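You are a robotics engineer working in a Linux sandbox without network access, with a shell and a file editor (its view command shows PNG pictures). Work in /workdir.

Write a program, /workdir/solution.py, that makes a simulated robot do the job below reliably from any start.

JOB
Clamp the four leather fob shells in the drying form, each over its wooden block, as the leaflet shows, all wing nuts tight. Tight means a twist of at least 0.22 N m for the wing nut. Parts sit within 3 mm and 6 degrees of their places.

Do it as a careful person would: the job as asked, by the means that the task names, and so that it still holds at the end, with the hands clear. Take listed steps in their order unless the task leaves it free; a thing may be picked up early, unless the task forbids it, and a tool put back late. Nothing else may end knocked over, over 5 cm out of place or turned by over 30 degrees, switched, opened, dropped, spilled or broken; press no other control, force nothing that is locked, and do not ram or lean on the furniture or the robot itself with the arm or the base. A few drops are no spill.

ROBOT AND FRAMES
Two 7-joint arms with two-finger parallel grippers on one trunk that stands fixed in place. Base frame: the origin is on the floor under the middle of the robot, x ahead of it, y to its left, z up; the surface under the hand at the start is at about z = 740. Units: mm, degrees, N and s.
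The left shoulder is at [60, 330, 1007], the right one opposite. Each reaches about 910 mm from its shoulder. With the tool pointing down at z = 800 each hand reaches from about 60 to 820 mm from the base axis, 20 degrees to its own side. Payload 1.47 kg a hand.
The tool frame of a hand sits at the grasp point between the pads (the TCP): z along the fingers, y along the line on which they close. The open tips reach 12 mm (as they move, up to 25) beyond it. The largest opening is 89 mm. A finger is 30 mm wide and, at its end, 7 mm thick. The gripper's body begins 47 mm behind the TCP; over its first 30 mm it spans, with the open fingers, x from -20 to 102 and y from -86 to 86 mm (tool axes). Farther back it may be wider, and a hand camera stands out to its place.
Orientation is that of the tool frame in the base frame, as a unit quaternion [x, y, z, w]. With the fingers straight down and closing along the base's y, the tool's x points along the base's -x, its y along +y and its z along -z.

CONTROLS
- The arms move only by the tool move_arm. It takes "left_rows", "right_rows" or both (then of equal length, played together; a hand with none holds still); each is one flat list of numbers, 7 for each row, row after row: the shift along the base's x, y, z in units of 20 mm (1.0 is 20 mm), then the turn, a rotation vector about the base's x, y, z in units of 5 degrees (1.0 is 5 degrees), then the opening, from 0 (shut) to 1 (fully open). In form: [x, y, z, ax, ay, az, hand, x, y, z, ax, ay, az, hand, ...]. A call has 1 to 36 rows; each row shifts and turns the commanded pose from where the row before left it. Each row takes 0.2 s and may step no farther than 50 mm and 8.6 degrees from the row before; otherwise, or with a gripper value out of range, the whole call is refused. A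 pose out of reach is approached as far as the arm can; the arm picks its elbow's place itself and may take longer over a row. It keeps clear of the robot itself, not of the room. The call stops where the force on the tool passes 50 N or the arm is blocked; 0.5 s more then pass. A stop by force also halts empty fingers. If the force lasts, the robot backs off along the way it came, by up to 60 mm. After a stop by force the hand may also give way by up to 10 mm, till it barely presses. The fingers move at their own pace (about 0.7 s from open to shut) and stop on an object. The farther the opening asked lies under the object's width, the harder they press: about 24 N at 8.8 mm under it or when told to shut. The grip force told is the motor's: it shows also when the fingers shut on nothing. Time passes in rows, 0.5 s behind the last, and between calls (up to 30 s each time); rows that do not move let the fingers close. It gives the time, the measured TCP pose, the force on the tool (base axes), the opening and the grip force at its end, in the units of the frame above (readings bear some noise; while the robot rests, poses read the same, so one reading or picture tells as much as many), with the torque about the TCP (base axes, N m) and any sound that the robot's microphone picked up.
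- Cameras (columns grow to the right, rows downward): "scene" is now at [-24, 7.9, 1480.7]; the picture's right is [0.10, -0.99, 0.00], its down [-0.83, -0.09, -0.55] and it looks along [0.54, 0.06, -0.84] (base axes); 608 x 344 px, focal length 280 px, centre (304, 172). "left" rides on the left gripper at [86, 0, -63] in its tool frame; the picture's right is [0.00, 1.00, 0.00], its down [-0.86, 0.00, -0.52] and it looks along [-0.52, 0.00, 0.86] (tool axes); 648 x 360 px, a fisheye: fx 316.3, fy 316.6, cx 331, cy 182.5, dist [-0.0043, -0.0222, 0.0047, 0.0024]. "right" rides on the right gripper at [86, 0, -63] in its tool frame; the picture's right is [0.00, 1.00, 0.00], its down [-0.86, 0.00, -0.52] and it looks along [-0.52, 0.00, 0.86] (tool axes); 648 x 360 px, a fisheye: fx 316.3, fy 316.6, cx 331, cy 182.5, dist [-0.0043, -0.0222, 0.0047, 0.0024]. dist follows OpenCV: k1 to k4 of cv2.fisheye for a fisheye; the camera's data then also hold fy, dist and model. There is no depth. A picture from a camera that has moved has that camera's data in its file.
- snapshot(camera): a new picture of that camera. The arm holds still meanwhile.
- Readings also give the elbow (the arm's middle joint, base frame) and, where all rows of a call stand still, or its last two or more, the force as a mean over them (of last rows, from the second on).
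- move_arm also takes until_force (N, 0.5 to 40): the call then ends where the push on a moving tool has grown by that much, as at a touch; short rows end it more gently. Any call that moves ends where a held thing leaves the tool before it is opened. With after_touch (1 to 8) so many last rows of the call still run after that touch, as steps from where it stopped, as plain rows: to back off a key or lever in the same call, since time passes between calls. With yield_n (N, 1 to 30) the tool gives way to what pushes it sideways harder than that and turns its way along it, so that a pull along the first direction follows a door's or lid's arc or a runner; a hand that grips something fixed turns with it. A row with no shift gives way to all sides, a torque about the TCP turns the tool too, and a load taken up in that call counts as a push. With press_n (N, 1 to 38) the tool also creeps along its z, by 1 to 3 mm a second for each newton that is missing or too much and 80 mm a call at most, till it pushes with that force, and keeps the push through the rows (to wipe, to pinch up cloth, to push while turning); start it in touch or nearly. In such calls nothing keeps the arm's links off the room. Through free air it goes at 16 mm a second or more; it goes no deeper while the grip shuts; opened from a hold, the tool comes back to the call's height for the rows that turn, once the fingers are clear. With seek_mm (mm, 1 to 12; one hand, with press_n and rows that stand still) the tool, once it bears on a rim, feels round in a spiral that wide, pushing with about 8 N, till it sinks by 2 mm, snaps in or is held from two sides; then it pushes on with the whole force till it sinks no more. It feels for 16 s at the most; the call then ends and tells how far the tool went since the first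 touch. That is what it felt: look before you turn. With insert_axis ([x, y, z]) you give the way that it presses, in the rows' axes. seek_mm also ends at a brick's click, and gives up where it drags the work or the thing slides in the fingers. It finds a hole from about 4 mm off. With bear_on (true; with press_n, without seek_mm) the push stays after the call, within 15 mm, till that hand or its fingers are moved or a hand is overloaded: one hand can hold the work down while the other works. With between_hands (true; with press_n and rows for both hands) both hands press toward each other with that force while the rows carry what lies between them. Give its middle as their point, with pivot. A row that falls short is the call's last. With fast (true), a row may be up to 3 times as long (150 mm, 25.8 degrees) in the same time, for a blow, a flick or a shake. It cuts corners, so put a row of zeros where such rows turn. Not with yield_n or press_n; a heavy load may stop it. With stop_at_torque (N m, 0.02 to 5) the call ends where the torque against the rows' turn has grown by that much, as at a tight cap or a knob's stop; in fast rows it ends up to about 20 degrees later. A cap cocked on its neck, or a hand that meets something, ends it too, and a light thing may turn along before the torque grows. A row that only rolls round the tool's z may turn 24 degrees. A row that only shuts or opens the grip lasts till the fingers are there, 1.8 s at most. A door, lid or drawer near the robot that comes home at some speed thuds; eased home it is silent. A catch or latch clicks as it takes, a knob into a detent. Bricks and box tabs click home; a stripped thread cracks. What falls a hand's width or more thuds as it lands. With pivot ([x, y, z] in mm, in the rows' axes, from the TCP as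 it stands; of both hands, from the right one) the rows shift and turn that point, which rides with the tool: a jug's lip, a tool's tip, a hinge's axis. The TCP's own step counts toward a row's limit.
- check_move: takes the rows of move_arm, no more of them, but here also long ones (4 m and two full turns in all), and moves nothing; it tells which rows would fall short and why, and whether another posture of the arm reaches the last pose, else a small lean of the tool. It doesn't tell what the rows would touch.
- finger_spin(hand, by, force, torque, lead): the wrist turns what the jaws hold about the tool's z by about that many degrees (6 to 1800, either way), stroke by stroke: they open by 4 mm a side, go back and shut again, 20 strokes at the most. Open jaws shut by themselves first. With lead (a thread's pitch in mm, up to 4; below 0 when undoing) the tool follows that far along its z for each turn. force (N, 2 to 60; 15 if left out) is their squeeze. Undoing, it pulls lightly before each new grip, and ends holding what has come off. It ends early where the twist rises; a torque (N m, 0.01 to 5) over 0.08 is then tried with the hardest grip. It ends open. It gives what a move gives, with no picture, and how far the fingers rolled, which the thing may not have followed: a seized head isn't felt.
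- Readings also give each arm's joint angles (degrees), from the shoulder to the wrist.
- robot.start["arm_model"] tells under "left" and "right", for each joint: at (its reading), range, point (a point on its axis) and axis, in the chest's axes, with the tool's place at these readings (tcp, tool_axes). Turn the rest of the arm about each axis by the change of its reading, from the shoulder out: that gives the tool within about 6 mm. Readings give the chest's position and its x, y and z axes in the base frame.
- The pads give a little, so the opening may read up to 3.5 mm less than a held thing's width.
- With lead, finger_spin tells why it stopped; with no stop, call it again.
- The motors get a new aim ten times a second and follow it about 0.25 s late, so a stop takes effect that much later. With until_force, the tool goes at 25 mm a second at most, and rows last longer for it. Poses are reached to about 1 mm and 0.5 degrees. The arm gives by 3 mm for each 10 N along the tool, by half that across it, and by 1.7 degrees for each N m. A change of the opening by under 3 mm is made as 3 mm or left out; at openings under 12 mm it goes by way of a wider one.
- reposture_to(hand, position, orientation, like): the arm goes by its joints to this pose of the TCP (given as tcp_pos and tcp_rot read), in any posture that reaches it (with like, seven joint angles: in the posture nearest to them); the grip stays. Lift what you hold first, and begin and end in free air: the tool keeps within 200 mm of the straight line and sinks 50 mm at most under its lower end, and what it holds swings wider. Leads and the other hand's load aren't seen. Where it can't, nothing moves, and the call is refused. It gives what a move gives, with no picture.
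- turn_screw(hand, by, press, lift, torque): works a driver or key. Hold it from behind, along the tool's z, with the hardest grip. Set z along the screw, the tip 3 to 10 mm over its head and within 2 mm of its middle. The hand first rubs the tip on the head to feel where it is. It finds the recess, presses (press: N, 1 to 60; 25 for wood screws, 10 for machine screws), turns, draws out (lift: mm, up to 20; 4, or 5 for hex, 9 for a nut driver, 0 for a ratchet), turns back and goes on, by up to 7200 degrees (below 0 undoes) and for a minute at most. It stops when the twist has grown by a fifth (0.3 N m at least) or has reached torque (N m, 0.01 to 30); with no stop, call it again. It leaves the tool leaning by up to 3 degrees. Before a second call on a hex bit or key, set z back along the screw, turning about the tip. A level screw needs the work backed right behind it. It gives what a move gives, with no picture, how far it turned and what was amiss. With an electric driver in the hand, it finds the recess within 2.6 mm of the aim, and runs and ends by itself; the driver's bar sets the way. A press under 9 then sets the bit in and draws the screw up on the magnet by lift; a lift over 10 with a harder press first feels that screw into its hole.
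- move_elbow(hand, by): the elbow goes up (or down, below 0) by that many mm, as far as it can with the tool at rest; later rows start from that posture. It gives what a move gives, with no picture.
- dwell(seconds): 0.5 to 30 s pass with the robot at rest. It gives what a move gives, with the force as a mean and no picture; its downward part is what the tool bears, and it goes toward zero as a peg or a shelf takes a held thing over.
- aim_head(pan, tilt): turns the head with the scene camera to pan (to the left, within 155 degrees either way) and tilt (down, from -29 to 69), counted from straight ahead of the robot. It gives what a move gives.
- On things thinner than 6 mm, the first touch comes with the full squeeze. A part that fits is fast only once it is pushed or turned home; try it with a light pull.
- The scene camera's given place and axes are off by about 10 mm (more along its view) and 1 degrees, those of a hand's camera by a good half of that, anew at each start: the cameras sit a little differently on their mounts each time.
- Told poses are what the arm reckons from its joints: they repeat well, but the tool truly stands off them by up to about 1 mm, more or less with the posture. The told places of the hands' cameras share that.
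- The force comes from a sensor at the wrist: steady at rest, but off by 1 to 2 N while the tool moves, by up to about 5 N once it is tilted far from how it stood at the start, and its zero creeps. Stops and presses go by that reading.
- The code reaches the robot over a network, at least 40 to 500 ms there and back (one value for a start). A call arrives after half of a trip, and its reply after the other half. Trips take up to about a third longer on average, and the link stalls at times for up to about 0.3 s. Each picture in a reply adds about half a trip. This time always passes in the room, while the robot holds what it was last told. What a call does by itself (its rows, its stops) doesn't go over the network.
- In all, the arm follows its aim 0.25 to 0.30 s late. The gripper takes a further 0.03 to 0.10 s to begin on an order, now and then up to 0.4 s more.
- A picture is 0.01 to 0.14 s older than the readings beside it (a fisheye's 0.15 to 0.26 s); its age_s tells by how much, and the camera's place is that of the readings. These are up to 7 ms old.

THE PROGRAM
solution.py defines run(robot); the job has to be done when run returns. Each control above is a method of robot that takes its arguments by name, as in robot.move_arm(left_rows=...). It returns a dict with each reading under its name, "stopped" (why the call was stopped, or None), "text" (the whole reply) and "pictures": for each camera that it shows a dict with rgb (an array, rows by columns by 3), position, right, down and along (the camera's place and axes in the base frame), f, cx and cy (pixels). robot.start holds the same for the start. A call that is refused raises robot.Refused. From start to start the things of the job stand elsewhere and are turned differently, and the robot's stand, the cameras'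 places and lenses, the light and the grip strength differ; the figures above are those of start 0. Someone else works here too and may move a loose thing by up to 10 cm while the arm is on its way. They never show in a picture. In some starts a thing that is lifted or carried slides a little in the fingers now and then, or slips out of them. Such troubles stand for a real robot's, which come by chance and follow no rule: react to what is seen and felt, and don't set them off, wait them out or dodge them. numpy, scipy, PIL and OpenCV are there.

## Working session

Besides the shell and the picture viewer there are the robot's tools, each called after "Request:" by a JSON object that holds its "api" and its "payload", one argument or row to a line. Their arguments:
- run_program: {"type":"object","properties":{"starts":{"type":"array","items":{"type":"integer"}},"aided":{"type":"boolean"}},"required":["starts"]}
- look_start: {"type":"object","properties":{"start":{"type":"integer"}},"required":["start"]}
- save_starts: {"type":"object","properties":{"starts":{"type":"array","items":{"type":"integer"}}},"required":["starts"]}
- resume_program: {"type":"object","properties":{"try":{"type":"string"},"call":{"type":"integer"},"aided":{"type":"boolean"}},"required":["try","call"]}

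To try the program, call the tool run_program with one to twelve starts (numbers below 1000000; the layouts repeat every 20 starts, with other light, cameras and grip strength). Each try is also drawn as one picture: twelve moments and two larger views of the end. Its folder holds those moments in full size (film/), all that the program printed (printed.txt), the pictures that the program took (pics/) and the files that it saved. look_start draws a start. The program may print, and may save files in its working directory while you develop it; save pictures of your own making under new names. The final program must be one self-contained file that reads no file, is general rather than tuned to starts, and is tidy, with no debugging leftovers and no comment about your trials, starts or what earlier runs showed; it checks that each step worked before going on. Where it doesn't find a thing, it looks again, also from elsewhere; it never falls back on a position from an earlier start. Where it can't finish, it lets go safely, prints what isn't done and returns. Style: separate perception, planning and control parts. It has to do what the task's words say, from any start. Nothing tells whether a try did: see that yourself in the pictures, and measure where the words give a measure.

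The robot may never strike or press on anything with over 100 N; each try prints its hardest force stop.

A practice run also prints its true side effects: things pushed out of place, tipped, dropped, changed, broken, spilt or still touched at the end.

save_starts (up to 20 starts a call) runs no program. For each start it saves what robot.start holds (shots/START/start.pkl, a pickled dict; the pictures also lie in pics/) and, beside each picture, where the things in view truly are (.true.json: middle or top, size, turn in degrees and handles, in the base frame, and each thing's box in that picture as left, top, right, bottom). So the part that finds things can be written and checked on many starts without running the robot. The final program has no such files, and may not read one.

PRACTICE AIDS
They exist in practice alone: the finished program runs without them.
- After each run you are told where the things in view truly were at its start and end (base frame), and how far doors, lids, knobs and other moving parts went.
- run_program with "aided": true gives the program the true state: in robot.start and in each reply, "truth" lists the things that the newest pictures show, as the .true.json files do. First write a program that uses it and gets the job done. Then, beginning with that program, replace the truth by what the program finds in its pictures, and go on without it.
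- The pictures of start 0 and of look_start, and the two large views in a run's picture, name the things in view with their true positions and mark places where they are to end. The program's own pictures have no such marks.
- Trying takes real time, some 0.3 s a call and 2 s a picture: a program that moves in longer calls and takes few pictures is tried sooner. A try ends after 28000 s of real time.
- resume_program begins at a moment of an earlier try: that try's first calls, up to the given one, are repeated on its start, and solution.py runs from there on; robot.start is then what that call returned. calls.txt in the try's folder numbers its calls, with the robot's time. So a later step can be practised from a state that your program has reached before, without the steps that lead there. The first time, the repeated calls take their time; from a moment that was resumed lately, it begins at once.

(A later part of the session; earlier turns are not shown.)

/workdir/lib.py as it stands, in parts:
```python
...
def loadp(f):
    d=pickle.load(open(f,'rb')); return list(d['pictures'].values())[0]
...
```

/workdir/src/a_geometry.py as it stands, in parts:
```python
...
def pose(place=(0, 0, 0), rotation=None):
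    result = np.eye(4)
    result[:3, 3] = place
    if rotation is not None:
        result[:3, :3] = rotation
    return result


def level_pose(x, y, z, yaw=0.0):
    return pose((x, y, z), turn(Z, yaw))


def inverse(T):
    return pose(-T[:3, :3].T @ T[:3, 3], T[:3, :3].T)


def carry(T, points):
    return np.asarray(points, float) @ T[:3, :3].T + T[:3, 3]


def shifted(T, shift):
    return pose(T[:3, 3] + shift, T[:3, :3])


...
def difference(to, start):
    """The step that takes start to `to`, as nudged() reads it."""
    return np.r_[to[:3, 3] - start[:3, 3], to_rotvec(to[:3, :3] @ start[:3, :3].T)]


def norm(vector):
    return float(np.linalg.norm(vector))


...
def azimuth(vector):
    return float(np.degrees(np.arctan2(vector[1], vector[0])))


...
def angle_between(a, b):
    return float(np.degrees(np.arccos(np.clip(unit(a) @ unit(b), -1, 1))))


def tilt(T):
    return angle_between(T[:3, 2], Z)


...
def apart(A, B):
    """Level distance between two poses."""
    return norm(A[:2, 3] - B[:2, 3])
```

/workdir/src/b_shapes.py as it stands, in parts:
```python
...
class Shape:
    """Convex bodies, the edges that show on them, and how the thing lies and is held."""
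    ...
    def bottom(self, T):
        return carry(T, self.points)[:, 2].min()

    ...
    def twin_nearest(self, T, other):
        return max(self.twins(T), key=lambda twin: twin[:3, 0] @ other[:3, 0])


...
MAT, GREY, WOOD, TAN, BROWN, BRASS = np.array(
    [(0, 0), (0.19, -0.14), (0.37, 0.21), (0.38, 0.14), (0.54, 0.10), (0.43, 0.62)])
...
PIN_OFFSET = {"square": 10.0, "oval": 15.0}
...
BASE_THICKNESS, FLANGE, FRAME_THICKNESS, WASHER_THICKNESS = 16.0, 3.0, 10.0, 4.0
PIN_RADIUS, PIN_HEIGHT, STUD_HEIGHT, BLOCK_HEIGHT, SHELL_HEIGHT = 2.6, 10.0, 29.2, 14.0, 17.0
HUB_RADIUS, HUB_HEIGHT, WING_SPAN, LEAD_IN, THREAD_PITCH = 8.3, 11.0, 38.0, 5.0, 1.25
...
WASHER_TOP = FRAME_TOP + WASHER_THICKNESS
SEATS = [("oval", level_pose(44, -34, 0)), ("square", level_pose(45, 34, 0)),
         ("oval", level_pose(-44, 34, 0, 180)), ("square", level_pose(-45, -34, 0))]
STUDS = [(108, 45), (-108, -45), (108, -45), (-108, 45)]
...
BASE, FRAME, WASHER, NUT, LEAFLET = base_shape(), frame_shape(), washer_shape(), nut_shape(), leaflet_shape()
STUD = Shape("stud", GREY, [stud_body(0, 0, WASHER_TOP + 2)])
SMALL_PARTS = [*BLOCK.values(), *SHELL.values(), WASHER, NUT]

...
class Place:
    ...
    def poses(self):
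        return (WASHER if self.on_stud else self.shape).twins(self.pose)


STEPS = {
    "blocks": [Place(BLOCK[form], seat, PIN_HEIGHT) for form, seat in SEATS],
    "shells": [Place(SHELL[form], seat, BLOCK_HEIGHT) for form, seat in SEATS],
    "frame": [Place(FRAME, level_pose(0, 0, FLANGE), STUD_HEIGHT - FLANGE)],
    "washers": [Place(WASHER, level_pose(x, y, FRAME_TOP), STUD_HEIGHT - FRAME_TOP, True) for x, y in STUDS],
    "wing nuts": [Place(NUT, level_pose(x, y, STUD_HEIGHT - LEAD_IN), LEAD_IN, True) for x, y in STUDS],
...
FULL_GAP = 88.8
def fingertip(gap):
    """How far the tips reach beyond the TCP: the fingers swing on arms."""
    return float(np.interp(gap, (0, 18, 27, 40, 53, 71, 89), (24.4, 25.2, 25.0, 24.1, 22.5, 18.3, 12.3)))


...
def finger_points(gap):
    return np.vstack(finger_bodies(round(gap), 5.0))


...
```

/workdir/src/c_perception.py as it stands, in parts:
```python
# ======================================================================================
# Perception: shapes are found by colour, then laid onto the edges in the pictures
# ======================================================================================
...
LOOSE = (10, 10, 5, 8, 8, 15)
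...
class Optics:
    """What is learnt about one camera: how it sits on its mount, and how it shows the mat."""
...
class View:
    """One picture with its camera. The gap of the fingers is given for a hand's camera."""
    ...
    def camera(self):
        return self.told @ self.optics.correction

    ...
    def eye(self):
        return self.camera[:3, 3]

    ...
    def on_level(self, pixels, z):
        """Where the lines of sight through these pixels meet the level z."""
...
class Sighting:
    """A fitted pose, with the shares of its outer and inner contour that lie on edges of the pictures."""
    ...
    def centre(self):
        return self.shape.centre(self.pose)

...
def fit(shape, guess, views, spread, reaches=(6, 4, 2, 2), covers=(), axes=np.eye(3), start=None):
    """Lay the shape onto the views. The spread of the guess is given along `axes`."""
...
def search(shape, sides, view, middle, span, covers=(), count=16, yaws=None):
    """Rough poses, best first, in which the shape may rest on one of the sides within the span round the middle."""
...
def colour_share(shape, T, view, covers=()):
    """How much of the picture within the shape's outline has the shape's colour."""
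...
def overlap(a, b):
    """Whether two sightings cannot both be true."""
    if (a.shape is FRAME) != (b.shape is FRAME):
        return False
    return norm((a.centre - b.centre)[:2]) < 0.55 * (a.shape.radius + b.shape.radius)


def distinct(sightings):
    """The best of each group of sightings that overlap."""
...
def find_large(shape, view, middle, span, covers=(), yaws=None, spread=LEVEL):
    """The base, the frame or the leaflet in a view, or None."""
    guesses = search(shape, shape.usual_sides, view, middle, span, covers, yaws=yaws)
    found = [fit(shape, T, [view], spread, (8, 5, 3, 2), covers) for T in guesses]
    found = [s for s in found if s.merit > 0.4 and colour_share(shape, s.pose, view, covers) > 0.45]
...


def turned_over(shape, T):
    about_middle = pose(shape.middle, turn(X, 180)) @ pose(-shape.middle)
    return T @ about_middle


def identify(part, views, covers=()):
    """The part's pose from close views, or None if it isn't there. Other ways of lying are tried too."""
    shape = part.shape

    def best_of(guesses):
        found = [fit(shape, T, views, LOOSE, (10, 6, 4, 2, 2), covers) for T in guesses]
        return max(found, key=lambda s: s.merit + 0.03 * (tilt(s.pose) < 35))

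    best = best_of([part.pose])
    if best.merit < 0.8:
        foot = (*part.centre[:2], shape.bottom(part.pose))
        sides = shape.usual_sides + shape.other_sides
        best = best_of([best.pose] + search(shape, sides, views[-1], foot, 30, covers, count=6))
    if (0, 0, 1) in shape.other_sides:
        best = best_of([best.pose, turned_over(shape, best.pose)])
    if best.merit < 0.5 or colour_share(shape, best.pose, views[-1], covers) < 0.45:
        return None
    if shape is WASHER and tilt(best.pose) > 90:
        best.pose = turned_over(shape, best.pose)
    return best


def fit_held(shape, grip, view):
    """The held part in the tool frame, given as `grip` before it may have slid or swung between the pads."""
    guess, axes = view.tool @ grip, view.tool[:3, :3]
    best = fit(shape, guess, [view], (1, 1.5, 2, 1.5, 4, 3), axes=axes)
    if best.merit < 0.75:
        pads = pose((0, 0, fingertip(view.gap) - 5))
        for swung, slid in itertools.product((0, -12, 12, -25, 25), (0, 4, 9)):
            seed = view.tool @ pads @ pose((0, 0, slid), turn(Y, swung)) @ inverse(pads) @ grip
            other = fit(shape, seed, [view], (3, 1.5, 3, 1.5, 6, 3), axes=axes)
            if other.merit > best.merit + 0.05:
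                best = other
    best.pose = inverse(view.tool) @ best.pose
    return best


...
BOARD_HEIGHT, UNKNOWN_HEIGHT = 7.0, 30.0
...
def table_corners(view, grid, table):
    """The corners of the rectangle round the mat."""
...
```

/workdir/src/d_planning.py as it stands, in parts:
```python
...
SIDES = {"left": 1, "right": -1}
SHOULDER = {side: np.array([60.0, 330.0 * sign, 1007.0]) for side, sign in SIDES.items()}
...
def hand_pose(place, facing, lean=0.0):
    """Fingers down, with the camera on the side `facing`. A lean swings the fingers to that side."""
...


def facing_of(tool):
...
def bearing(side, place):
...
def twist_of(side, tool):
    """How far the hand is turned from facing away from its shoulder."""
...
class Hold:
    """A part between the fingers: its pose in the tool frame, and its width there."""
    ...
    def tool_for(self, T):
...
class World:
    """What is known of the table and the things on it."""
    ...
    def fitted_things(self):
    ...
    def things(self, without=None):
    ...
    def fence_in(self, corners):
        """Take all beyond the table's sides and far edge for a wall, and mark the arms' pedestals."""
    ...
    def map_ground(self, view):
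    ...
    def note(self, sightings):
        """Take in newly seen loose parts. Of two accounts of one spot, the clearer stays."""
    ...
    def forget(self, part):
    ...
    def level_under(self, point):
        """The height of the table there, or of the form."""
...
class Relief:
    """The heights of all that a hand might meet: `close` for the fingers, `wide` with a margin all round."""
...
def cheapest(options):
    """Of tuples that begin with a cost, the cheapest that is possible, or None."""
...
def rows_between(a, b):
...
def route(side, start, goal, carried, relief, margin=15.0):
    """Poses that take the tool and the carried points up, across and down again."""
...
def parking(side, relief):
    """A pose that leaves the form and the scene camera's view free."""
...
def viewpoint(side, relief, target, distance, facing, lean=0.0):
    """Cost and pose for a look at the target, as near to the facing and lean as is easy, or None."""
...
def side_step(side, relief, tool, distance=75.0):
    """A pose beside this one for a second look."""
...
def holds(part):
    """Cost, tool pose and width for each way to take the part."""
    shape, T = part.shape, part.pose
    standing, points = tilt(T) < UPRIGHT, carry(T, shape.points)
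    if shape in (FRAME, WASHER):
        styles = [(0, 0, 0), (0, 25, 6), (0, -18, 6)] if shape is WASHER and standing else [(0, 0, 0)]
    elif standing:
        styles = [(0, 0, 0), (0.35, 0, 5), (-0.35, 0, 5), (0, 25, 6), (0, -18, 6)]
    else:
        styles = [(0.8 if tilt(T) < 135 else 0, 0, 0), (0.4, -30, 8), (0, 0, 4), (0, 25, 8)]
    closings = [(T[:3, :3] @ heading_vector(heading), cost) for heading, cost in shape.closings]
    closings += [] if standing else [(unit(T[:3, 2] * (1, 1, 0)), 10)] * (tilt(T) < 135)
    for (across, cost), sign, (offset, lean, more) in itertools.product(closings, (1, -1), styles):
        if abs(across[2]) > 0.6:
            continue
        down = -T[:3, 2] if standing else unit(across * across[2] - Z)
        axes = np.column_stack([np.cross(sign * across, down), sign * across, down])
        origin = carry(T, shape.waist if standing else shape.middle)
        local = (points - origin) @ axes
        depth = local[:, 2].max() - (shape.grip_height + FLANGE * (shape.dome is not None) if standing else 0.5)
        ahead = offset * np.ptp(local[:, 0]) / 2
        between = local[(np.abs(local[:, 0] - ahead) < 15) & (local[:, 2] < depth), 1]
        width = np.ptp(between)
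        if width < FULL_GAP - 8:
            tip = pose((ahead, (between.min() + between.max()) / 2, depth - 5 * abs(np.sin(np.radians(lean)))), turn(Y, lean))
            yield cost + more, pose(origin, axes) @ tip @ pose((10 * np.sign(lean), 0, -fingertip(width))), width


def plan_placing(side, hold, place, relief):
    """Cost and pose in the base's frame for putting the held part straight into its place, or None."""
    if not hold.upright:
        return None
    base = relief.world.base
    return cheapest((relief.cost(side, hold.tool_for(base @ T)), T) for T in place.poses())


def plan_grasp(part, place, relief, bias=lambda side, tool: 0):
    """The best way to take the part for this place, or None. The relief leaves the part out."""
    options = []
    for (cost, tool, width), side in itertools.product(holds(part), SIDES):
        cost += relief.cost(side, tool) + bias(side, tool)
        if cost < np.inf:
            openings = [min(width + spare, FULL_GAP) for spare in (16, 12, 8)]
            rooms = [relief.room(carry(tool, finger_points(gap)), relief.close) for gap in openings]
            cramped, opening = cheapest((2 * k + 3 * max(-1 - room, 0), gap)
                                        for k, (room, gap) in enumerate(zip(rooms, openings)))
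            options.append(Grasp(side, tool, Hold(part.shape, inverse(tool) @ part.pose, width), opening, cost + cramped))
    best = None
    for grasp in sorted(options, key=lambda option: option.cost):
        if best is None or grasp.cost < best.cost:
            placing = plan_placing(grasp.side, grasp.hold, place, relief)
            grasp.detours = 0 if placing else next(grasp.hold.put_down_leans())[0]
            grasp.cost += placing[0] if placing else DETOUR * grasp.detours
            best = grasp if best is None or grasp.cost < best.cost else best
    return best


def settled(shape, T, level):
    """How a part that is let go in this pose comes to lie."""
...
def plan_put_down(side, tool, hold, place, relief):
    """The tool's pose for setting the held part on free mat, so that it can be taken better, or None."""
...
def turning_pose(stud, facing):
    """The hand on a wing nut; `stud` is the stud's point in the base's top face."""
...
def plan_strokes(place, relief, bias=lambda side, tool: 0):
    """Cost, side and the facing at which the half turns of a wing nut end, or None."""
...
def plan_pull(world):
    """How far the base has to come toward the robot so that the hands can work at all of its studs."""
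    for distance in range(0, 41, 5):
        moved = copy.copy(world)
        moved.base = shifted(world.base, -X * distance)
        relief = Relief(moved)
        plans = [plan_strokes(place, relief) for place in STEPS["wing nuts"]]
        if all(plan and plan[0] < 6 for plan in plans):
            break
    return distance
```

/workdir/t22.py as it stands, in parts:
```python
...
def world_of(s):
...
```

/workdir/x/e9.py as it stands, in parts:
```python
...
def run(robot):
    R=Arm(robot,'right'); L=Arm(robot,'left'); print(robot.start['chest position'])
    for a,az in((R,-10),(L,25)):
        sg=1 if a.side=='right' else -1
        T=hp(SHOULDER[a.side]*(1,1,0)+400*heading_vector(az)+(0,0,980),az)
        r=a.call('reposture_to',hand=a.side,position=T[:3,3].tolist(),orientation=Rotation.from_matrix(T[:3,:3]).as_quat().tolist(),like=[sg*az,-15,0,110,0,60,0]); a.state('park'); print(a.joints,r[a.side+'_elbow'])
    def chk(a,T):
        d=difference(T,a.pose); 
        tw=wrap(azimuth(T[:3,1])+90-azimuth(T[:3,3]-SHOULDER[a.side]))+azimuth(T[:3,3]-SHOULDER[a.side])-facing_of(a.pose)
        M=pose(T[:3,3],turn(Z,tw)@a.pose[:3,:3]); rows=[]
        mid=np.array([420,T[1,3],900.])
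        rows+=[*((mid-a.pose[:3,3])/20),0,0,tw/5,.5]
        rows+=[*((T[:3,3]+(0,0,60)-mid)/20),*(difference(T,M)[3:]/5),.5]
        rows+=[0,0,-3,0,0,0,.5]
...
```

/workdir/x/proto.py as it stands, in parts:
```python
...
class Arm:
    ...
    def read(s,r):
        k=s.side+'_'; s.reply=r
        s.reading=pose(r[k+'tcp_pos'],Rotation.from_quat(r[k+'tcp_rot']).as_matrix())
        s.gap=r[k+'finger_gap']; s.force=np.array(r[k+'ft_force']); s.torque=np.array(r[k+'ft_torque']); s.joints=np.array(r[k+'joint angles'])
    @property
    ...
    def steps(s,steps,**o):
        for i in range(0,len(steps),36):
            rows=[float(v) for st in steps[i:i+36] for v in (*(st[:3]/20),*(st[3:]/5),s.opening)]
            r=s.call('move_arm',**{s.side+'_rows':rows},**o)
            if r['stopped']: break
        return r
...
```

```bash
cd /workdir && cat > src/e_control.py <<'E'


# ======================================================================================
# Control: the moves of one arm
# ======================================================================================

STILL = np.zeros(6)


class Setback(Exception):
    """A step did not go as planned, but may be tried again."""


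class Impasse(Exception):
    """The job cannot go on."""


class Arm:
    """One arm with its hand and camera."""

    def __init__(self, robot, side):
        self.robot, self.side, self.optics = robot, side, Optics()
        self.hold = None
        self._read(robot.start)
        self.opening = FULL_GAP

    def _read(self, reply):
        place, rotation, self.gap, self.torque = (reply[f"{self.side}_{name}"] for name in
                                                  ("tcp_pos", "tcp_rot", "finger_gap", "ft_torque"))
        self.pose = pose(place, Rotation.from_quat(rotation).as_matrix())

    def _call(self, control, **arguments):
        """Tells why the call was stopped, or None."""
        try:
            reply = getattr(self.robot, control)(**arguments)
        except self.robot.Refused as refusal:
            raise Setback(f"the {self.side} arm refused a move: {refusal}") from refusal
        self._read(reply)
        if self.hold and self.gap < 2:
            name, self.hold = self.hold.shape.name, None
            raise Setback(f"the {name} slipped out of the fingers")
        return reply["stopped"]

    def _play(self, steps, **options):
        for first in range(0, len(steps), 36):
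            rows = [float(number) for step in steps[first:first + 36]
                    for number in (*step[:3] / 20, *step[3:] / 5, min(self.opening / FULL_GAP, 1))]
            stopped = self._call("move_arm", **{self.side + "_rows": rows}, **options)
            if stopped:
                return stopped
        return None

    @property
    def carried(self):
        """Points of the fingers and of what they hold, in the tool frame."""
        if self.hold:
            return np.vstack([finger_points(self.gap), self.hold.points])
        return np.vstack([finger_points(self.gap), finger_points(self.opening)])

    def reposture(self, goal):
        """Go to a pose that faces away from the shoulder, with the elbow up and the wrist unwound."""
        shoulder_turn = -SIDES[self.side] * bearing(self.side, goal[:3, 3])
        self._call("reposture_to", hand=self.side, position=goal[:3, 3].tolist(),
                   orientation=Rotation.from_matrix(goal[:3, :3]).as_quat().tolist(),
                   like=[shoulder_turn, -14, 0, 129, 0, 65, 0])

    def follow(self, poses):
        """Go through the poses in free air, and come to rest at the last."""
        steps = []
        for start, goal in zip([self.pose] + poses, poses):
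            count = max(rows_between(start, goal), 1)
            steps += [difference(goal, start) / count] * count
        stopped = self._play(steps + [STILL])
        miss = difference(poses[-1], self.pose)
        if stopped or norm(miss[:3]) > 6 or norm(miss[3:]) > 4:
            raise Setback(f"the {self.side} arm fell short: {stopped}")

    def shift(self, by):
        self.follow([shifted(self.pose, by)])

    def feel(self, goal, force):
        """Go slowly to the goal. Tells whether a touch ended the move first."""
        step = difference(goal, self.pose)
        count = int(max(norm(step[:3]), norm(step[3:])) / 3 + 1)
        return self._play([step / count] * count, until_force=force) is not None

    def bear_down(self, force, **options):
        self._play([STILL] * 2, press_n=force, insert_axis=[0, 0, -1], **options)

    def grip(self, width):
        """Close the fingers on something of this width, or fail."""
        self.open(0)
        if abs(self.gap - width) > 4.5:
            raise Setback(f"the fingers closed to {self.gap:.0f} mm, not {width:.0f} mm")

    def open(self, gap):
        self.hold, self.opening = None, gap
        self._play([STILL])

    def roll(self, degrees, pace=22.5, sink=0.0, **options):
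        """Turn about the upright tool's axis. Tells whether the move was stopped."""
        count = int(abs(degrees) / pace + 0.99) or 1
        axis = -self.pose[:3, 2]
        return self._play([np.r_[-sink * Z, degrees * axis] / count] * count, **options) is not None

    def look(self):
        view = View(self.robot.snapshot(camera=self.side)["pictures"][self.side], self.optics, self.gap)
        self.pose = view.tool
        return view
E
cat > src/f_job.py <<'E'


# ======================================================================================
# The job
# ======================================================================================

FRAME_PLACE = STEPS["frame"][0]
SNUG, TIGHT = 0.1, 0.33  # N m
ATTEMPTS = 10


class Workplace:
    """Moves the arms about the table, and keeps what is known of it up to date."""

    def __init__(self, robot):
        self.robot, self.world, self.head = robot, World(), Optics()
        self.arms = {side: Arm(robot, side) for side in SIDES}
        self.arm = None  # The arm that is out over the table. The other one is parked.

    def use(self, side):
        if self.arm and self.arm.side != side:
            self.park()
        self.arm = self.arms[side]
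        return self.arm

    def park(self):
        self.travel(parking(self.arm.side, Relief(self.world)))

    def travel(self, goal):
        arm = self.arm
        arm.follow(route(arm.side, arm.pose, goal, arm.carried, Relief(self.world)))

    def effort(self, side, tool):
        """The cost of getting a hand to this pose."""
        if side == self.arm.side:
            return abs(twist_of(side, tool) - twist_of(side, self.arm.pose)) / 90
        return np.inf if self.arm.hold else 4.0

    def look_at(self, target, distance, lean, facing=None, sides=tuple(SIDES)):
        """A view of the target from the hand that gets there most easily."""
        relief, options = Relief(self.world), []
        for side in sides:
            wanted = facing_of(self.arms[side].pose) if facing is None else facing
            cost, tool = viewpoint(side, relief, target, distance, wanted, lean) or (np.inf, None)
            options.append((cost + self.effort(side, tool) if tool is not None else cost, side, tool))
        if not cheapest(options):
            raise Setback("no hand can look there")
        _, side, tool = cheapest(options)
        arm = self.use(side)
        arm.opening = arm.opening if arm.hold else FULL_GAP
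        self.travel(tool)
        return arm.look()

    def set_up(self):
        world = self.world
        corners = table_corners(View(self.robot.start["pictures"]["scene"], self.head), world.grid, world.table)
        if corners is not None:
            world.fence_in(corners)
        for arm in self.arms.values():
            arm.reposture(parking(arm.side, Relief(world)))
        self.overlook()
        for side in ("right", "left"):
            self.use(side)
            retry(self.calibrate, 3)
            retry(self.locate_form, 3)
            for aside in (150, 300, 450):
                self.survey(carry(world.base, (-SIDES[side] * aside, -60, 0)), SMALL_PARTS, any_side=False)

    def overlook(self):
        """Find the table, the frame, the base and the leaflet with the head's camera."""
        world = self.world
        for pan, tilt_down in ((0, 52), (15, 45), (-15, 45), (0, 62), (0, 38)):
            self.robot.aim_head(pan=pan, tilt=tilt_down)
            view = View(self.robot.snapshot(camera="scene")["pictures"]["scene"], self.head)
            middle = (500, 0, world.table)
            frame = find_large(FRAME, view, middle, 450)
            base = frame and find_large(BASE, view, middle, 450, [(FRAME, frame.pose)])
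            leaflet = base and find_leaflet(view, base.pose[:3, 3] + (250, 0, -BASE_THICKNESS), 350,
                                            [(FRAME, frame.pose), (BASE, base.pose)])
            if leaflet:
                world.loose, world.leaflet = [frame], leaflet.pose
                world.base = BASE.twin_nearest(base.pose, level_pose(0, 0, 0, -90))
                world.walls[:] = 0
                world.fence_in(table_corners(view, world.grid, world.table))
                world.map_ground(view)
                return
        raise Impasse("the drying form, its frame and the leaflet were not all found")

    def calibrate(self):
        """Learn how the hand's camera sits from four views of the frame, and the frame's height from a touch."""
        arm, world = self.arm, self.world
        arm.optics.correction = np.eye(4)
        frame = next(part for part in world.loose if part.shape is FRAME)
        views, seen = [], []
        for twist, lean, along in ((-100, 10, 0), (-30, -5, 70), (40, 25, -70), (110, 5, 0)):
            target = carry(frame.pose, (along, 0, FRAME_THICKNESS))
            views.append(self.look_at(target, 215, lean, bearing(arm.side, target) + twist, [arm.side]))
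            found = find_large(FRAME, views[-1], (*frame.pose[:2, 3], world.table), 130, spread=(20, 20, 5, 1, 1, 6))
            if found is None:
                raise Setback("the frame was not seen")
            seen.append(found.pose)
            frame.pose = level_pose(*found.pose[:2, 3], world.table, azimuth(found.pose[:3, 0]))
        frame.pose = calibrate(views, seen, frame.pose, 3.0).pose
        world.table = self.touch(frame.pose) - FRAME_THICKNESS
        result = calibrate(views, seen, shifted(frame.pose, Z * (world.table - frame.pose[2, 3])), 0.02)
        if result.quality < 0.6:
            raise Setback("the views of the frame do not agree")
        frame.pose = result.pose

    def touch(self, frame):
        """The height of the frame's top, felt with shut fingers at its nearer end."""
        arm = self.arm
        spot = min(carry(frame, [(x, 0, FRAME_THICKNESS) for x in (-101, 101)]),
                   key=lambda point: abs(norm((point - SHOULDER[arm.side])[:2]) - 450))
        tool = hand_pose(spot + Z * fingertip(0), bearing(arm.side, spot) + 60)
        arm.opening = 0
        self.travel(shifted(tool, 14 * Z))
        if not arm.feel(shifted(tool, -8 * Z), 4):
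            raise Setback("the frame was not felt")
        arm.bear_down(4)
        height = arm.pose[2, 3] - fingertip(0)
        arm.shift(20 * Z)
        return height

    def held_covers(self):
        hold = self.arm.hold
        return [(hold.shape, self.arm.pose @ hold.grip)] if hold else []

    def track_form(self, view, span=0):
        """Bring the form's pose up to date from a view. Tells whether it was seen."""
        world = self.world
        framed = FRAME_PLACE in world.fitted
        shape, local = (FRAME, world.fitted[FRAME_PLACE]) if framed else (BASE, np.eye(4))
        covers = self.held_covers() + [(s, T) for s, T in world.fitted_things() if not framed or s in (WASHER, NUT)]
        guess = shifted(world.base, Z * (world.table + BASE_THICKNESS - world.base[2, 3])) @ local
        seen = fit(shape, guess, [view], (3, 3, 0.3, 0.01, 0.01, 1.5), covers=covers)
        if seen.quality < 0.7 and span:
            foot = (*guess[:2, 3], shape.bottom(guess))
            found = find_large(shape, view, foot, span, self.held_covers(), spread=(20, 20, 0.3, 0.01, 0.01, 6))
            seen = found and fit(shape, shape.twin_nearest(found.pose, guess), [view], (3, 3, 0.3, 0.01, 0.01, 1.5),
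                                 covers=self.held_covers())
        if seen and seen.quality >= 0.5:
            world.base = seen.pose @ inverse(local)
            return True
        return False

    def locate_form(self):
        """Look down on the whole form and at the leaflet behind it."""
        world = self.world
        for distance in (260, 340):
            view = self.look_at(world.base[:3, 3], distance, 15, sides=[self.arm.side])
            if self.track_form(view, span=140):
                covers = self.held_covers() + [(BASE, world.base)]
                leaflet = find_leaflet(view, (*world.leaflet[:2, 3], world.table), 50, covers, azimuth(world.leaflet[:3, 0]))
                world.leaflet = leaflet.pose if leaflet else world.leaflet
                if not self.arm.hold:
                    world.map_ground(view)
                return view
        raise Setback("the form was not seen")

    def survey(self, target, shapes, any_side=True, distance=320):
        """Look for loose parts round the target, on the table and on the form."""
        world = self.world
        try:
            view = self.look_at((*target[:2], world.table), distance, 18, facing=np.copysign(90, target[1] - world.base[1, 3]))
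        except Setback:
            return
        large = [(shape, T) for shape, T in world.things() if shape in (BASE, FRAME, LEAFLET)]
        world.note(spot(shapes, view, (*target[:2], world.table + BOARD_HEIGHT / 2), 0.75 * distance, large, any_side))
        if any_side and norm(target[:2] - world.base[:2, 3]) < 200:
            middle = (*world.base[:2, 3], world.level_under(world.base[:3, 3]))
            world.note(spot(shapes, view, middle, 140, [(FITTINGS, world.base), (LEAFLET, world.leaflet)]))
        world.map_ground(view)

    def find(self, shape, wanted, near):
        """Look over the table, from `near` outward, until that many loose parts of the shape are known."""
        world = self.world
        targets = [carry(world.base, (x, y, 0)) for x in range(-500, 501, 200) for y in (-200, 0, 200)]
        for target in sorted(targets + [world.base[:3, 3]], key=lambda point: norm((point - near)[:2])):
            if sum(part.shape is shape for part in world.loose) >= wanted:
                break
            self.survey(target, [shape])
        parts = [part for part in world.loose if part.shape is shape]
        if not parts:
            raise Impasse(f"no {shape.name} was found")
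        return min(parts, key=lambda part: apart(part.pose, world.base) + 1000 * max(0.65 - part.merit, 0))


def retry(step, attempts):
    for left in reversed(range(attempts)):
        try:
            return step()
        except Setback:
            if not left:
                raise


class Job(Workplace):
    """The steps of the leaflet, each one checked."""

    def __init__(self, robot):
        super().__init__(robot)
        self.failed_grasps = []
        self.tight = set()

    def do(self):
        self.set_up()
        retry(self.draw_base_near, 3)
        for places in STEPS.values():
            for _ in range(3):
                for place in places:
                    self.install(place)
                if retry(functools.partial(self.review, places), 3):
                    break
            else:
                raise Impasse(f"a {place.shape.name} does not stay in its place")
        for torque in (TIGHT, TIGHT):
            for place in STEPS["wing nuts"]:
                retry(functools.partial(self.screw, place, torque), 3)
                self.tight.add(place)

    def draw_base_near(self):
        """Where a stud is out of reach, take the base by two pins and slide it toward the robot."""
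        world, distance = self.world, plan_pull(self.world)
        if distance < 10:
            return
        pins = [carry(SEATS[k][1], (x, 0, 0)) for k, x in ((0, -PIN_OFFSET["oval"]), (3, PIN_OFFSET["square"]))]
        span = norm(pins[0] - pins[1]) + 2 * PIN_RADIUS
        self.locate_form()
        tool = world.base @ hand_pose(np.mean(pins, axis=0) + Z * (3 + fingertip(span)), 90)
        arm = self.use(min(SIDES, key=lambda side: Relief(world).cost(side, tool) + self.effort(side, tool)))
        arm.opening = span + 9
        try:
            self.travel(shifted(tool, 14 * Z))
            arm.feel(tool, 5)
            arm.grip(span)
            arm.feel(shifted(arm.pose, -X * distance), 35)
        finally:
            world.base = shifted(world.base, (arm.pose - tool)[:3, 3] * (1, 1, 0))
            self.let_go()
        self.locate_form()

    def install(self, place):
        """Get a part into the place, trying anew after each setback."""
        world, near = self.world, self.world.base[:3, 3]
        for _ in range(ATTEMPTS):
            try:
                if place not in world.fitted:
                    wanted = sum(p.shape is place.shape and p not in world.fitted for step in STEPS.values() for p in step)
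                    self.fetch(self.find(place.shape, wanted, near), place)
                if place in world.fitted:
                    if place.shape is NUT:
                        self.screw(place, SNUG)
                    return
            except Setback as setback:
                print(f"Trying again, as {setback}.")
                near = self.arm.pose[:3, 3]
                self.recover(place)
        raise Impasse(f"a {place.shape.name} could not be fitted")

    def fetch(self, part, place):
        """Take the part and fit it, or set it down so that it can be taken better."""
        part = self.examine(part, place)
        if part is None or part.shape is not place.shape:
            return
        home = self.home_of(part, place)
        if home is not None:
            self.world.forget(part)
            self.world.fitted[place] = home
            return
        grasp = self.choose_grasp(part, place)
        self.take(part, grasp)
        if grasp.detours:
            self.put_down(place)
        else:
            self.insert(place)

    def choose_grasp(self, part, place):
        def bias(side, tool):
            return self.effort(side, tool) + 25 * sum(rows_between(tool, T) <= 1 for T in self.failed_grasps)

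        grasp = plan_grasp(part, place, Relief(self.world, without=part), bias)
        if grasp is None:
            self.world.forget(part)
            raise Setback(f"a {part.shape.name} is out of reach")
        return grasp

    def examine(self, part, place):
        """See the part from two close viewpoints. Gives what is truly there, or None."""
        world, grasp = self.world, self.choose_grasp(part, place)
        arm, relief = self.use(grasp.side), Relief(world)
        hover = viewpoint(arm.side, relief, part.centre, 140 + 0.8 * part.shape.radius, facing_of(grasp.tool))
        world.forget(part)
        if hover is None:
            return None
        world.loose.append(part)
        arm.opening, views = FULL_GAP, []
        for tool in (side_step(arm.side, relief, hover[1]), hover[1]):
            self.travel(tool)
            views.append(arm.look())
        seen = identify(part, views)
        world.loose = [other for other in world.loose if not overlap(other, seen or part) and other is not part]
        if seen is None:
            self.survey(part.centre, [part.shape], distance=260)
            return None
        world.note([seen])
        for view in views:
            world.map_ground(view)
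        return seen if seen in world.loose else None

    def take(self, part, grasp):
        arm, tool, hold = self.use(grasp.side), grasp.tool, grasp.hold
        height = fingertip(hold.width) - carry(hold.grip, part.shape.points)[:, 2].min()
        self.failed_grasps.append(tool)
        arm.opening = grasp.opening
        self.travel(tool @ pose((0, 0, -height - 6)))
        if arm.feel(tool, 5):
            if norm(difference(tool, arm.pose)[:3]) > 8:
                raise Setback("something is under the fingers")
            arm.shift(Z * (0.5 + max(fingertip(hold.width) - fingertip(arm.gap), 0)))
        shortfall = carry(inverse(arm.pose), tool[:3, 3]) * (1, 0, 1)
        arm.grip(hold.width)
        self.failed_grasps.pop()
        self.world.forget(part)
        arm.hold = Hold(part.shape, shifted(hold.grip, shortfall), arm.gap)
        arm.shift(25 * Z)

    def check_hold(self):
        """See how the part now sits between the fingers."""
        arm = self.arm
        view = arm.look()
        seen = fit_held(arm.hold.shape, arm.hold.grip, view)
        if seen.quality < 0.4:
            raise Setback(f"the {seen.shape.name} does not sit well in the fingers")
        arm.hold.grip = seen.pose
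        return view

    def put_down(self, place):
        """Set the held part on free mat."""
        arm, world = self.arm, self.world
        shape = arm.hold.shape
        goal = plan_put_down(arm.side, arm.pose, arm.hold, place, Relief(world))
        if goal is None:
            raise Impasse(f"there is no room to put the {shape.name} down")
        self.travel(shifted(goal, 14 * Z))
        arm.feel(shifted(goal, -3 * Z), 3)
        landing = settled(shape, arm.pose @ arm.hold.grip, world.table)
        self.let_go()
        world.note([Sighting(shape, landing, 1.0, 1.0, 1.0)])

    def let_go(self):
        arm = self.arm
        arm.open(min(max(arm.gap + 11, arm.opening), FULL_GAP))
        arm.shift(45 * Z)

    def insert(self, place):
        arm, world = self.arm, self.world
        for _ in range(3):
            local, home = self.line_up(place)
            if self.lower(place, home):
                break
            arm.shift(Z * (place.entry + 10))
        else:
            raise Setback(f"the {place.shape.name} does not go into its place")
        self.let_go()
        world.fitted[place] = local
        view = arm.look()
        self.track_form(view)
        self.confirm(place, view)

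    def line_up(self, place):
        """Bring the held part just over its place. Gives that place in the base's frame and in the robot's."""
        arm, world = self.arm, self.world
        stand_off = Z * (place.entry + 20) - X * 90 * (place.shape is FRAME)
        for _ in range(5):
            placing = plan_placing(arm.side, arm.hold, place, Relief(world), self.effort)
            if placing is None:
                raise Setback(f"the {place.shape.name} cannot be fitted as it is held")
            local = placing[1]
            self.travel(arm.hold.tool_for(shifted(world.base @ local, stand_off)))
            view = self.check_hold()
            if not self.track_form(view):
                self.locate_form()
                continue
            home = world.base @ local
            if place.on_stud:
                home = shifted(home, find_stud(home, world.base[2, 3], view, self.held_covers()))
            miss = difference(shifted(home, stand_off), arm.pose @ arm.hold.grip)
            if norm(miss[:3]) < 6 and norm(miss[3:]) < 6:
                self.travel(arm.hold.tool_for(shifted(home, Z * (place.entry + 5))))
                return local, home
        raise Setback(f"the {place.shape.name} could not be lined up")

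    def lower(self, place, home):
        """Let the held part down along its guide, feeling for the way in. Tells whether it went in."""
        arm = self.arm

        def height():
            return (arm.pose @ arm.hold.grip)[2, 3] - home[2, 3]

        arm.feel(arm.hold.tool_for(shifted(home, -2 * Z)), 2.5)
        if height() > 2.5:
            arm.bear_down(6, seek_mm=3)
        self.check_hold()
        return height() < min(place.entry / 2, 6) + 0.3 and apart(arm.pose @ arm.hold.grip, home) < 5

    def home_of(self, seen, place):
        """The pose in the base's frame that the part has if it sits in the place, or None."""
        local = inverse(self.world.base) @ seen.pose
        lowest = WASHER_TOP if place.shape is NUT else place.pose[2, 3]
        home = place.shape.twin_nearest(place.pose, local)
        turned = 0 if place.on_stud else angle_between(local[:3, 0], home[:3, 0])
        fits = apart(local, home) < 2.5 and lowest - 2.5 < local[2, 3] < home[2, 3] + 2.5 and max(turned, tilt(local)) < 5.5
        return None if not fits else local if place.shape is NUT else home

    def confirm(self, place, view):
        """Check a fitted part in a view. One that is amiss counts as loose again."""
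        world = self.world
        seen = fit(place.shape, world.base @ world.fitted.pop(place), [view], (1.5, 1.5, 1, 1.5, 1.5, 5))
        home = self.home_of(seen, place) if seen.merit > 0.45 else None
        if home is None:
            seen.quality = seen.detail = 1.0
            world.note([seen])
        else:
            world.fitted[place] = home
        return home is not None

    def review(self, places):
        """Look over the finished step. Tells whether all its parts are in place."""
        view = self.locate_form()
        return all([self.confirm(place, view) for place in places])

    def recover(self, place):
        """Empty the hand, and see where the part has got to."""
        arm = self.arm
        try:
            if arm.hold:
                arm.shift(25 * Z)
                self.put_down(place)
                return
        except Setback:
            pass
        where = arm.pose[:3, 3]
        self.let_go()
        self.survey(where, [place.shape], distance=260)

    def screw(self, place, torque):
        """Turn a wing nut by half turns until it resists with that torque."""
        world = self.world
        plan = plan_strokes(place, Relief(world), self.effort)
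        if plan is None:
            raise Impasse("a stud is out of reach")
        _, side, last = plan
        arm = self.use(side)
        arm.opening = WING_SPAN + 14
        self.travel(shifted(self.nut_grasp(place, last), 14 * Z))
        if arm.feel(self.nut_grasp(place, last), 5):
            raise Setback("something is under the fingers")
        try:
            for stroke in range(20):
                if stroke % 3 == 0:
                    self.sight_nut(place)
                tool = self.nut_grasp(place, last)
                arm.roll(twist_of(side, tool) - twist_of(side, arm.pose))
                arm.follow([tool])
                arm.grip(WING_SPAN)
                nut, start = world.fitted[place], facing_of(arm.pose)
                angle = (start - last - 10) % 360 + 10
                gentle = nut[2, 3] - WASHER_TOP < THREAD_PITCH or torque > SNUG
                stopped = arm.roll(-angle, 5 if gentle else 22.5, THREAD_PITCH * angle / 360, stop_at_torque=torque)
                turned = (start - facing_of(arm.pose) + 10) % 360 - 10
                world.fitted[place] = nut @ level_pose(0, 0, -THREAD_PITCH * turned / 360, -turned)
                arm.open(WING_SPAN + 14)
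                if stopped:
                    self.sight_nut(place)
                    if world.fitted[place][2, 3] < WASHER_TOP + 2:
                        return
            raise Setback("a wing nut does not come tight")
        finally:
            self.let_go()

    def nut_grasp(self, place, last):
        """The hand on the wings' tips, with up to half a turn to go till it faces `last`."""
        nut = self.world.base @ self.world.fitted[place]
        facing = last + 15 + (azimuth(nut[:3, 1]) - last - 15) % 180
        return turning_pose(np.r_[nut[:2, 3], self.world.base[2, 3]], facing)

    def sight_nut(self, place):
        """See where the nut is between the open fingers."""
        world, view = self.world, self.arm.look()
        self.track_form(view)
        seen = fit(NUT, world.base @ world.fitted[place], [view], (1.5, 1.5, 2, 0.3, 0.3, 10), (10, 6, 4, 2, 2))
        local = inverse(world.base) @ seen.pose
        if seen.quality < 0.5 or apart(local, place.pose) > 4:
            del world.fitted[place]
            raise Setback("a wing nut is not on its stud")
        world.fitted[place] = level_pose(*local[:3, 3], azimuth(local[:3, 0]))

    def withdraw(self):
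        """Take the hands clear, and say what is not done."""
        try:
            if self.arm and self.arm.hold:
                self.put_down(next(p for step in STEPS.values() for p in step if p.shape is self.arm.hold.shape))
            if self.arm:
                self.park()
        except (Setback, Impasse) as trouble:
            print(f"The hands may not be clear, as {trouble}.")
        for name, places in STEPS.items():
            missing = sum(place not in self.world.fitted for place in places)
            if missing:
                print(f"Not done: {missing} of {len(places)} {name} not fitted.")
        if len(self.tight) < len(STUDS):
            print(f"Not done: {len(STUDS) - len(self.tight)} of {len(STUDS)} wing nuts not tightened.")


def run(robot):
    job = Job(robot)
    try:
        job.do()
        print("The shells are clamped and all wing nuts are tight.")
    except (Setback, Impasse) as trouble:
        print(f"Stopping, as {trouble}.")
    finally:
        job.withdraw()
E
python3 - <<'E'
s=open('/workdir/src/d_planning.py').read()
s=s.replace("styles = [(0, 0, 0), (0, 25, 6), (0, -18, 6)] if","styles = [(0, 0, 0), (0, 25, 14), (0, -18, 14)] if")
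s=s.replace("[(0, 0, 0), (0.35, 0, 5), (-0.35, 0, 5), (0, 25, 6), (0, -18, 6)]","[(0, 0, 0), (0.35, 0, 10), (-0.35, 0, 10), (0, 25, 14), (0, -18, 14)]")
s=s.replace("(0.4, -30, 8), (0, 0, 4), (0, 25, 8)]","(0.4, -30, 18), (0, 0, 14), (0, 25, 14)]")
s=s.replace("cheapest((2 * k + 3 * max(-1 - room, 0), gap)","cheapest((2 * k + 0.7 * max(-room, 0) + 4 * max(-room - 5, 0), gap)")
s=s.replace('''def plan_placing(side, hold, place, relief):''','''def plan_placing(side, hold, place, relief, bias=lambda side, tool: 0):''')
s=s.replace('''    base = relief.world.base
    return cheapest((relief.cost(side, hold.tool_for(base @ T)), T) for T in place.poses())''','''    tools = [hold.tool_for(relief.world.base @ T) for T in place.poses()]
    return cheapest((relief.cost(side, tool) + bias(side, tool), T) for tool, T in zip(tools, place.poses()))''')
open('/workdir/src/d_planning.py','w').write(s)
s=open('/workdir/src/b_shapes.py').read()
s=s.replace('''SMALL_PARTS = [''','''FITTINGS = Shape("pins and studs", GREY, BASE.bodies[1:])
SMALL_PARTS = [''')
open('/workdir/src/b_shapes.py','w').write(s)
s=open('/workdir/src/c_perception.py').read()
s=s.replace('''def turned_over(''','''def find_leaflet(view, middle, span, covers, yaw=None):
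    yaws = (-40, 41) if yaw is None else (yaw - 6, yaw + 7)
    return find_large(LEAFLET, view, middle, span, covers, yaws, (25, 25, 3, 0.1, 1, 6))


def find_stud(over, base_top, view, covers):
    """How far the stud stands from where it is expected, under the pose `over`."""
    guess = pose((*over[:2, 3], base_top))
    seen = fit(STUD, guess, [view], (1, 1, 0.2, 0.01, 0.01, 0.01), (4, 3, 2), covers)
    return (seen.pose - guess)[:3, 3] * (1, 1, 0) * (seen.quality > 0.6 and seen.visible > 0.5)


def turned_over(''')
s=s.replace('''        sides = shape.usual_sides + shape.other_sides
        best = best_of([best.pose] + search(shape, sides, views[-1], foot, 30, covers, count=6))
''','''        guesses = [(other, T) for other in ([FRAME] if shape is FRAME else SMALL_PARTS)
                   for T in search(other, other.usual_sides + other.other_sides, views[-1], foot, 30, count=5)]
        best = best_of([(shape, best.pose)] + guesses)
''')
old=s[s.index("def identify("):s.index("def fit_held(")]
new='''def identify(part, views):
    """What lies where the part was seen, from close views, or None. Other parts and ways of lying are tried too."""

    def best_of(guesses):
        found = [fit(shape, T, views, LOOSE, (10, 6, 4, 2, 2)) for shape, T in guesses]
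        found = [s for s in found if norm((s.centre - part.centre)[:2]) < 20 + part.shape.radius]
        return max(found, key=lambda s: s.merit + 0.03 * (tilt(s.pose) < 35) + 0.05 * (s.shape is part.shape),
                   default=Sighting(part.shape, part.pose))

    best = best_of([(part.shape, part.pose)])
    if best.merit < 0.8:
        foot = (*part.centre[:2], part.shape.bottom(part.pose))
        guesses = [(shape, T) for shape in ([FRAME] if part.shape is FRAME else SMALL_PARTS)
                   for T in search(shape, shape.usual_sides + shape.other_sides, views[-1], foot, 30, count=5)]
        best = best_of([(best.shape, best.pose)] + guesses)
    shape = best.shape
    if (0, 0, 1) in shape.other_sides:
        best = best_of([(shape, best.pose), (shape, turned_over(shape, best.pose))])
    if best.merit < 0.5 or colour_share(shape, best.pose, views[-1]) < 0.45:
        return None
    if shape is WASHER and tilt(best.pose) > 90:
        best.pose = turned_over(shape, best.pose)
    return best


'''
s=s.replace(old,new)
open('/workdir/src/c_perception.py','w').write(s)
E
cat > t24.py <<'E'
from t22 import *
# offline: calibration, base, leaflet and spot on the survey pictures
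for s in map(int,sys.argv[1:]):
    w0=world_of(s); truth=w0.loose; fr=[p for p in truth if p.shape is FRAME][0]
    for side in ('left','right'):
        o=Optics(); V=[View(loadp(f'runs/009_start{s+20}/{side}_{n}.pkl'),o,88.8) for n in ('cal0','cal1','cal2','cal3','base','s0','s1','s2')]
        t0=time.time(); F=[find_large(FRAME,v,(*fr.pose[:2,3]+20,740),130,spread=(20,20,5,1,1,6)) for v in V[:4]]
        g=level_pose(*F[-1].pose[:2,3],740,azimuth(F[-1].pose[:3,0])); r=calibrate(V[:4],[f.pose for f in F],g,3.); z=r.pose[2,3]
        r=calibrate(V[:4],[f.pose for f in F],shifted(r.pose,Z*(740-z)),.02); t1=time.time()
        l=find_leaflet(V[4],(*w0.leaflet[:2,3],740),50,[(BASE,w0.base)],azimuth(w0.leaflet[:3,0])); t2=time.time()
        print(s,side,[round(f.merit,2) for f in F],'z %.1f q %.2f'%(z,r.quality),difference(o.correction,np.eye(4)),'%.1fs'%(t1-t0),'leaf',l and ('%.2f %.2f'%(l.merit,l.visible),difference(l.pose,w0.leaflet).round(1)),'%.1fs'%(t2-t1))
        found=[]
        for v in V[5:]:
            c=v.on_level(v.centre,743); found+=spot(SMALL_PARTS,v,c,240,[(BASE,w0.base),(FRAME,fr.pose),(LEAFLET,l.pose if l else w0.leaflet)],False)
        out=[]
        for f in distinct(found):
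            t=min(truth,key=lambda p:norm((p.centre-f.centre)[:2])); e=f.centre-t.centre
            out.append('%s%s %.2f e%.0f'%('' if t.shape is f.shape and norm(e)<25 else '??%s'%f.centre.round(),f.shape.name[:2]+f.shape.name[-3:],f.merit,norm(e)))
        print('     ',len(out),', '.join(out),'%.1fs'%(time.time()-t2))
E
(python3 t24.py 1 2 3 > /tmp/a.txt &  python3 t24.py 5 7 10 > /tmp/b.txt; wait); cat /tmp/a.txt /tmp/b.txt
```

```text
1 left [np.float64(0.89), np.float64(0.88), np.float64(0.89), np.float64(0.88)] z 741.4 q 0.83 [ 2.44  3.54  3.89 -0.23  0.42 -1.33] 10.0s leaf None 1.9s
      10 ovock 0.97 e6, sqock 0.94 e4, ovock 0.93 e3, sqock 0.91 e3, sqell 0.81 e5, sqell 0.79 e4, ovell 0.66 e3, ovell 0.59 e5, ??[180. 216. 749.]winut 0.50 e92, ??[180. 441. 751.]winut 0.47 e219 9.3s
1 right [np.float64(0.9), np.float64(0.89), np.float64(0.9), np.float64(0.9)] z 739.2 q 0.95 [ 3.8  -0.84  2.67 -0.33 -0.34  0.53] 8.9s leaf None 1.9s
      10 waher 0.95 e6, waher 0.94 e6, waher 0.93 e6, waher 0.92 e6, winut 0.85 e8, ??[ 411. -413.  751.]winut 0.84 e64, winut 0.78 e3, ??[ 559. -421.  749.]winut 0.76 e116, ??[ 607. -266.  750.]winut 0.48 e150, ??[ 172. -445.  751.]winut 0.45 e154 8.5s
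2 left [np.float64(0.9), np.float64(0.9), np.float64(0.9), np.float64(0.9)] z 740.3 q 0.93 [-0.13 -5.69  2.11  0.09  0.16  0.51] 9.1s leaf None 1.9s
      8 sqock 0.97 e5, sqock 0.97 e4, ovock 0.96 e2, ovock 0.94 e1, sqell 0.83 e3, sqell 0.80 e3, ovell 0.75 e2, ovell 0.65 e2 8.5s
2 right [np.float64(0.91), np.float64(0.9), np.float64(0.91), np.float64(0.9)] z 739.7 q 0.97 [ 2.27  2.48 -0.08  0.23  0.13 -0.06] 9.1s leaf None 1.9s
      8 waher 0.92 e5, waher 0.89 e5, winut 0.89 e5, ??[ 389. -345.  749.]winut 0.89 e95, waher 0.88 e5, waher 0.87 e6, winut 0.85 e6, ??[ 413. -263.  753.]winut 0.85 e65 8.9s
3 left [np.float64(0.9), np.float64(0.9), np.float64(0.9), np.float64(0.9)] z 740.3 q 0.97 [-0.34 -1.72 -0.91 -0.2  -0.09 -0.16] 9.2s leaf None 1.9s
      10 sqock 0.95 e2, ovock 0.95 e3, ovock 0.93 e1, sqell 0.80 e4, sqell 0.79 e2, sqock 0.76 e5, ovell 0.60 e2, ovell 0.59 e2, ??[288. 147. 750.]winut 0.59 e127, ??[277.  80. 750.]winut 0.46 e106 8.8s
3 right [np.float64(0.89), np.float64(0.89), np.float64(0.89), np.float64(0.9)] z 740.5 q 0.93 [ 0.95 -0.09  3.23  0.02  0.6  -0.61] 8.9s leaf None 2.0s
      8 waher 0.93 e7, waher 0.93 e9, waher 0.93 e6, waher 0.91 e5, winut 0.88 e7, winut 0.88 e1, winut 0.83 e7, ??[ 666. -304.  749.]winut 0.77 e146 8.3s
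5 left [np.float64(0.89), np.float64(0.9), np.float64(0.9), np.float64(0.9)] z 741.2 q 0.93 [ 7.45 -3.92 -9.39 -0.52 -0.28  1.19] 9.9s leaf None 2.0s
      15 ovock 0.98 e1, ovock 0.96 e4, sqock 0.96 e4, sqock 0.89 e2, sqell 0.85 e3, sqell 0.84 e3, ovell 0.77 e6, ovell 0.69 e3, ??[377.  73. 750.]winut 0.60 e102, ??[904. 448. 744.]waher 0.57 e217, ??[373. 309. 751.]winut 0.55 e63, ??[377. 166. 749.]winut 0.54 e79, ??[373. 214. 752.]winut 0.53 e107, ??[370. 239. 755.]winut 0.52 e116, ??[378. 336. 750.]winut 0.50 e50 9.6s
5 right [np.float64(0.91), np.float64(0.89), np.float64(0.91), np.float64(0.91)] z 739.7 q 0.94 [-0.56  5.99  1.18  0.85  0.09 -0.21] 9.5s leaf None 2.1s
      14 waher 0.93 e7, waher 0.92 e8, waher 0.92 e6, waher 0.91 e5, ??[ 613. -359.  751.]winut 0.89 e65, winut 0.88 e6, winut 0.85 e4, ??[ 670. -209.  747.]winut 0.84 e82, ??[ 366. -253.  753.]winut 0.69 e124, ??[ 361. -135.  751.]winut 0.69 e163, ??[374. -46. 752.]winut 0.67 e115, ??[356. -67. 749.]winut 0.67 e137, ??[ 338. -238.  751.]winut 0.66 e156, ??[ 367. -179.  752.]winut 0.65 e161 8.8s
7 left [np.float64(0.91), np.float64(0.9), np.float64(0.91), np.float64(0.91)] z 740.3 q 0.97 [ 2.32 -2.71 -0.19  0.54  0.29  0.77] 9.3s leaf None 1.9s
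      8 ovock 0.99 e4, sqock 0.97 e3, sqock 0.95 e6, ovock 0.93 e1, sqell 0.86 e5, sqell 0.82 e3, ovell 0.76 e7, ovell 0.71 e1 8.9s
7 right [np.float64(0.91), np.float64(0.9), np.float64(0.9), np.float64(0.9)] z 740.7 q 0.96 [ 1.81  1.08 -2.91  0.26  0.11  0.2 ] 8.8s leaf ('0.72 0.39', array([-18.2,   5.9,   3.2,   0. ,   0.6,   0.4])) 1.9s
      12 waher 0.95 e12, waher 0.94 e6, winut 0.93 e7, waher 0.91 e5, winut 0.85 e6, waher 0.81 e9, winut 0.79 e3, winut 0.78 e3, ??[ 270. -130.  751.]winut 0.56 e67, ??[274. -50. 753.]winut 0.55 e124, ??[273. -17. 751.]winut 0.55 e145, ??[275. -76. 753.]winut 0.47 e100 8.4s
10 left [np.float64(0.9), np.float64(0.9), np.float64(0.9), np.float64(0.91)] z 741.0 q 0.10 [-0.84  8.72  5.46  0.36  0.29 -0.88] 8.9s leaf None 2.0s
      11 ovock 0.98 e6, ovock 0.97 e4, sqock 0.96 e4, sqell 0.84 e2, sqock 0.81 e7, sqell 0.80 e5, ovell 0.74 e6, ovell 0.71 e3, ??[291.  11. 756.]winut 0.57 e99, ??[290. 158. 749.]winut 0.55 e104, ??[289.  78. 751.]winut 0.49 e139 8.5s
10 right [np.float64(0.9), np.float64(0.89), np.float64(0.9), np.float64(0.91)] z 739.3 q 0.93 [-0.5   4.62 -1.91 -0.1   0.17  0.52] 9.1s leaf None 1.8s
      12 waher 0.94 e6, winut 0.93 e5, waher 0.93 e10, waher 0.92 e7, waher 0.92 e6, winut 0.89 e5, winut 0.84 e1, winut 0.76 e2, ??[275. -48. 750.]winut 0.68 e114, ??[ 269. -103.  752.]winut 0.64 e142, ??[ 265. -185.  752.]winut 0.62 e137, ??[278. -83. 750.]winut 0.48 e123 8.3s
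```

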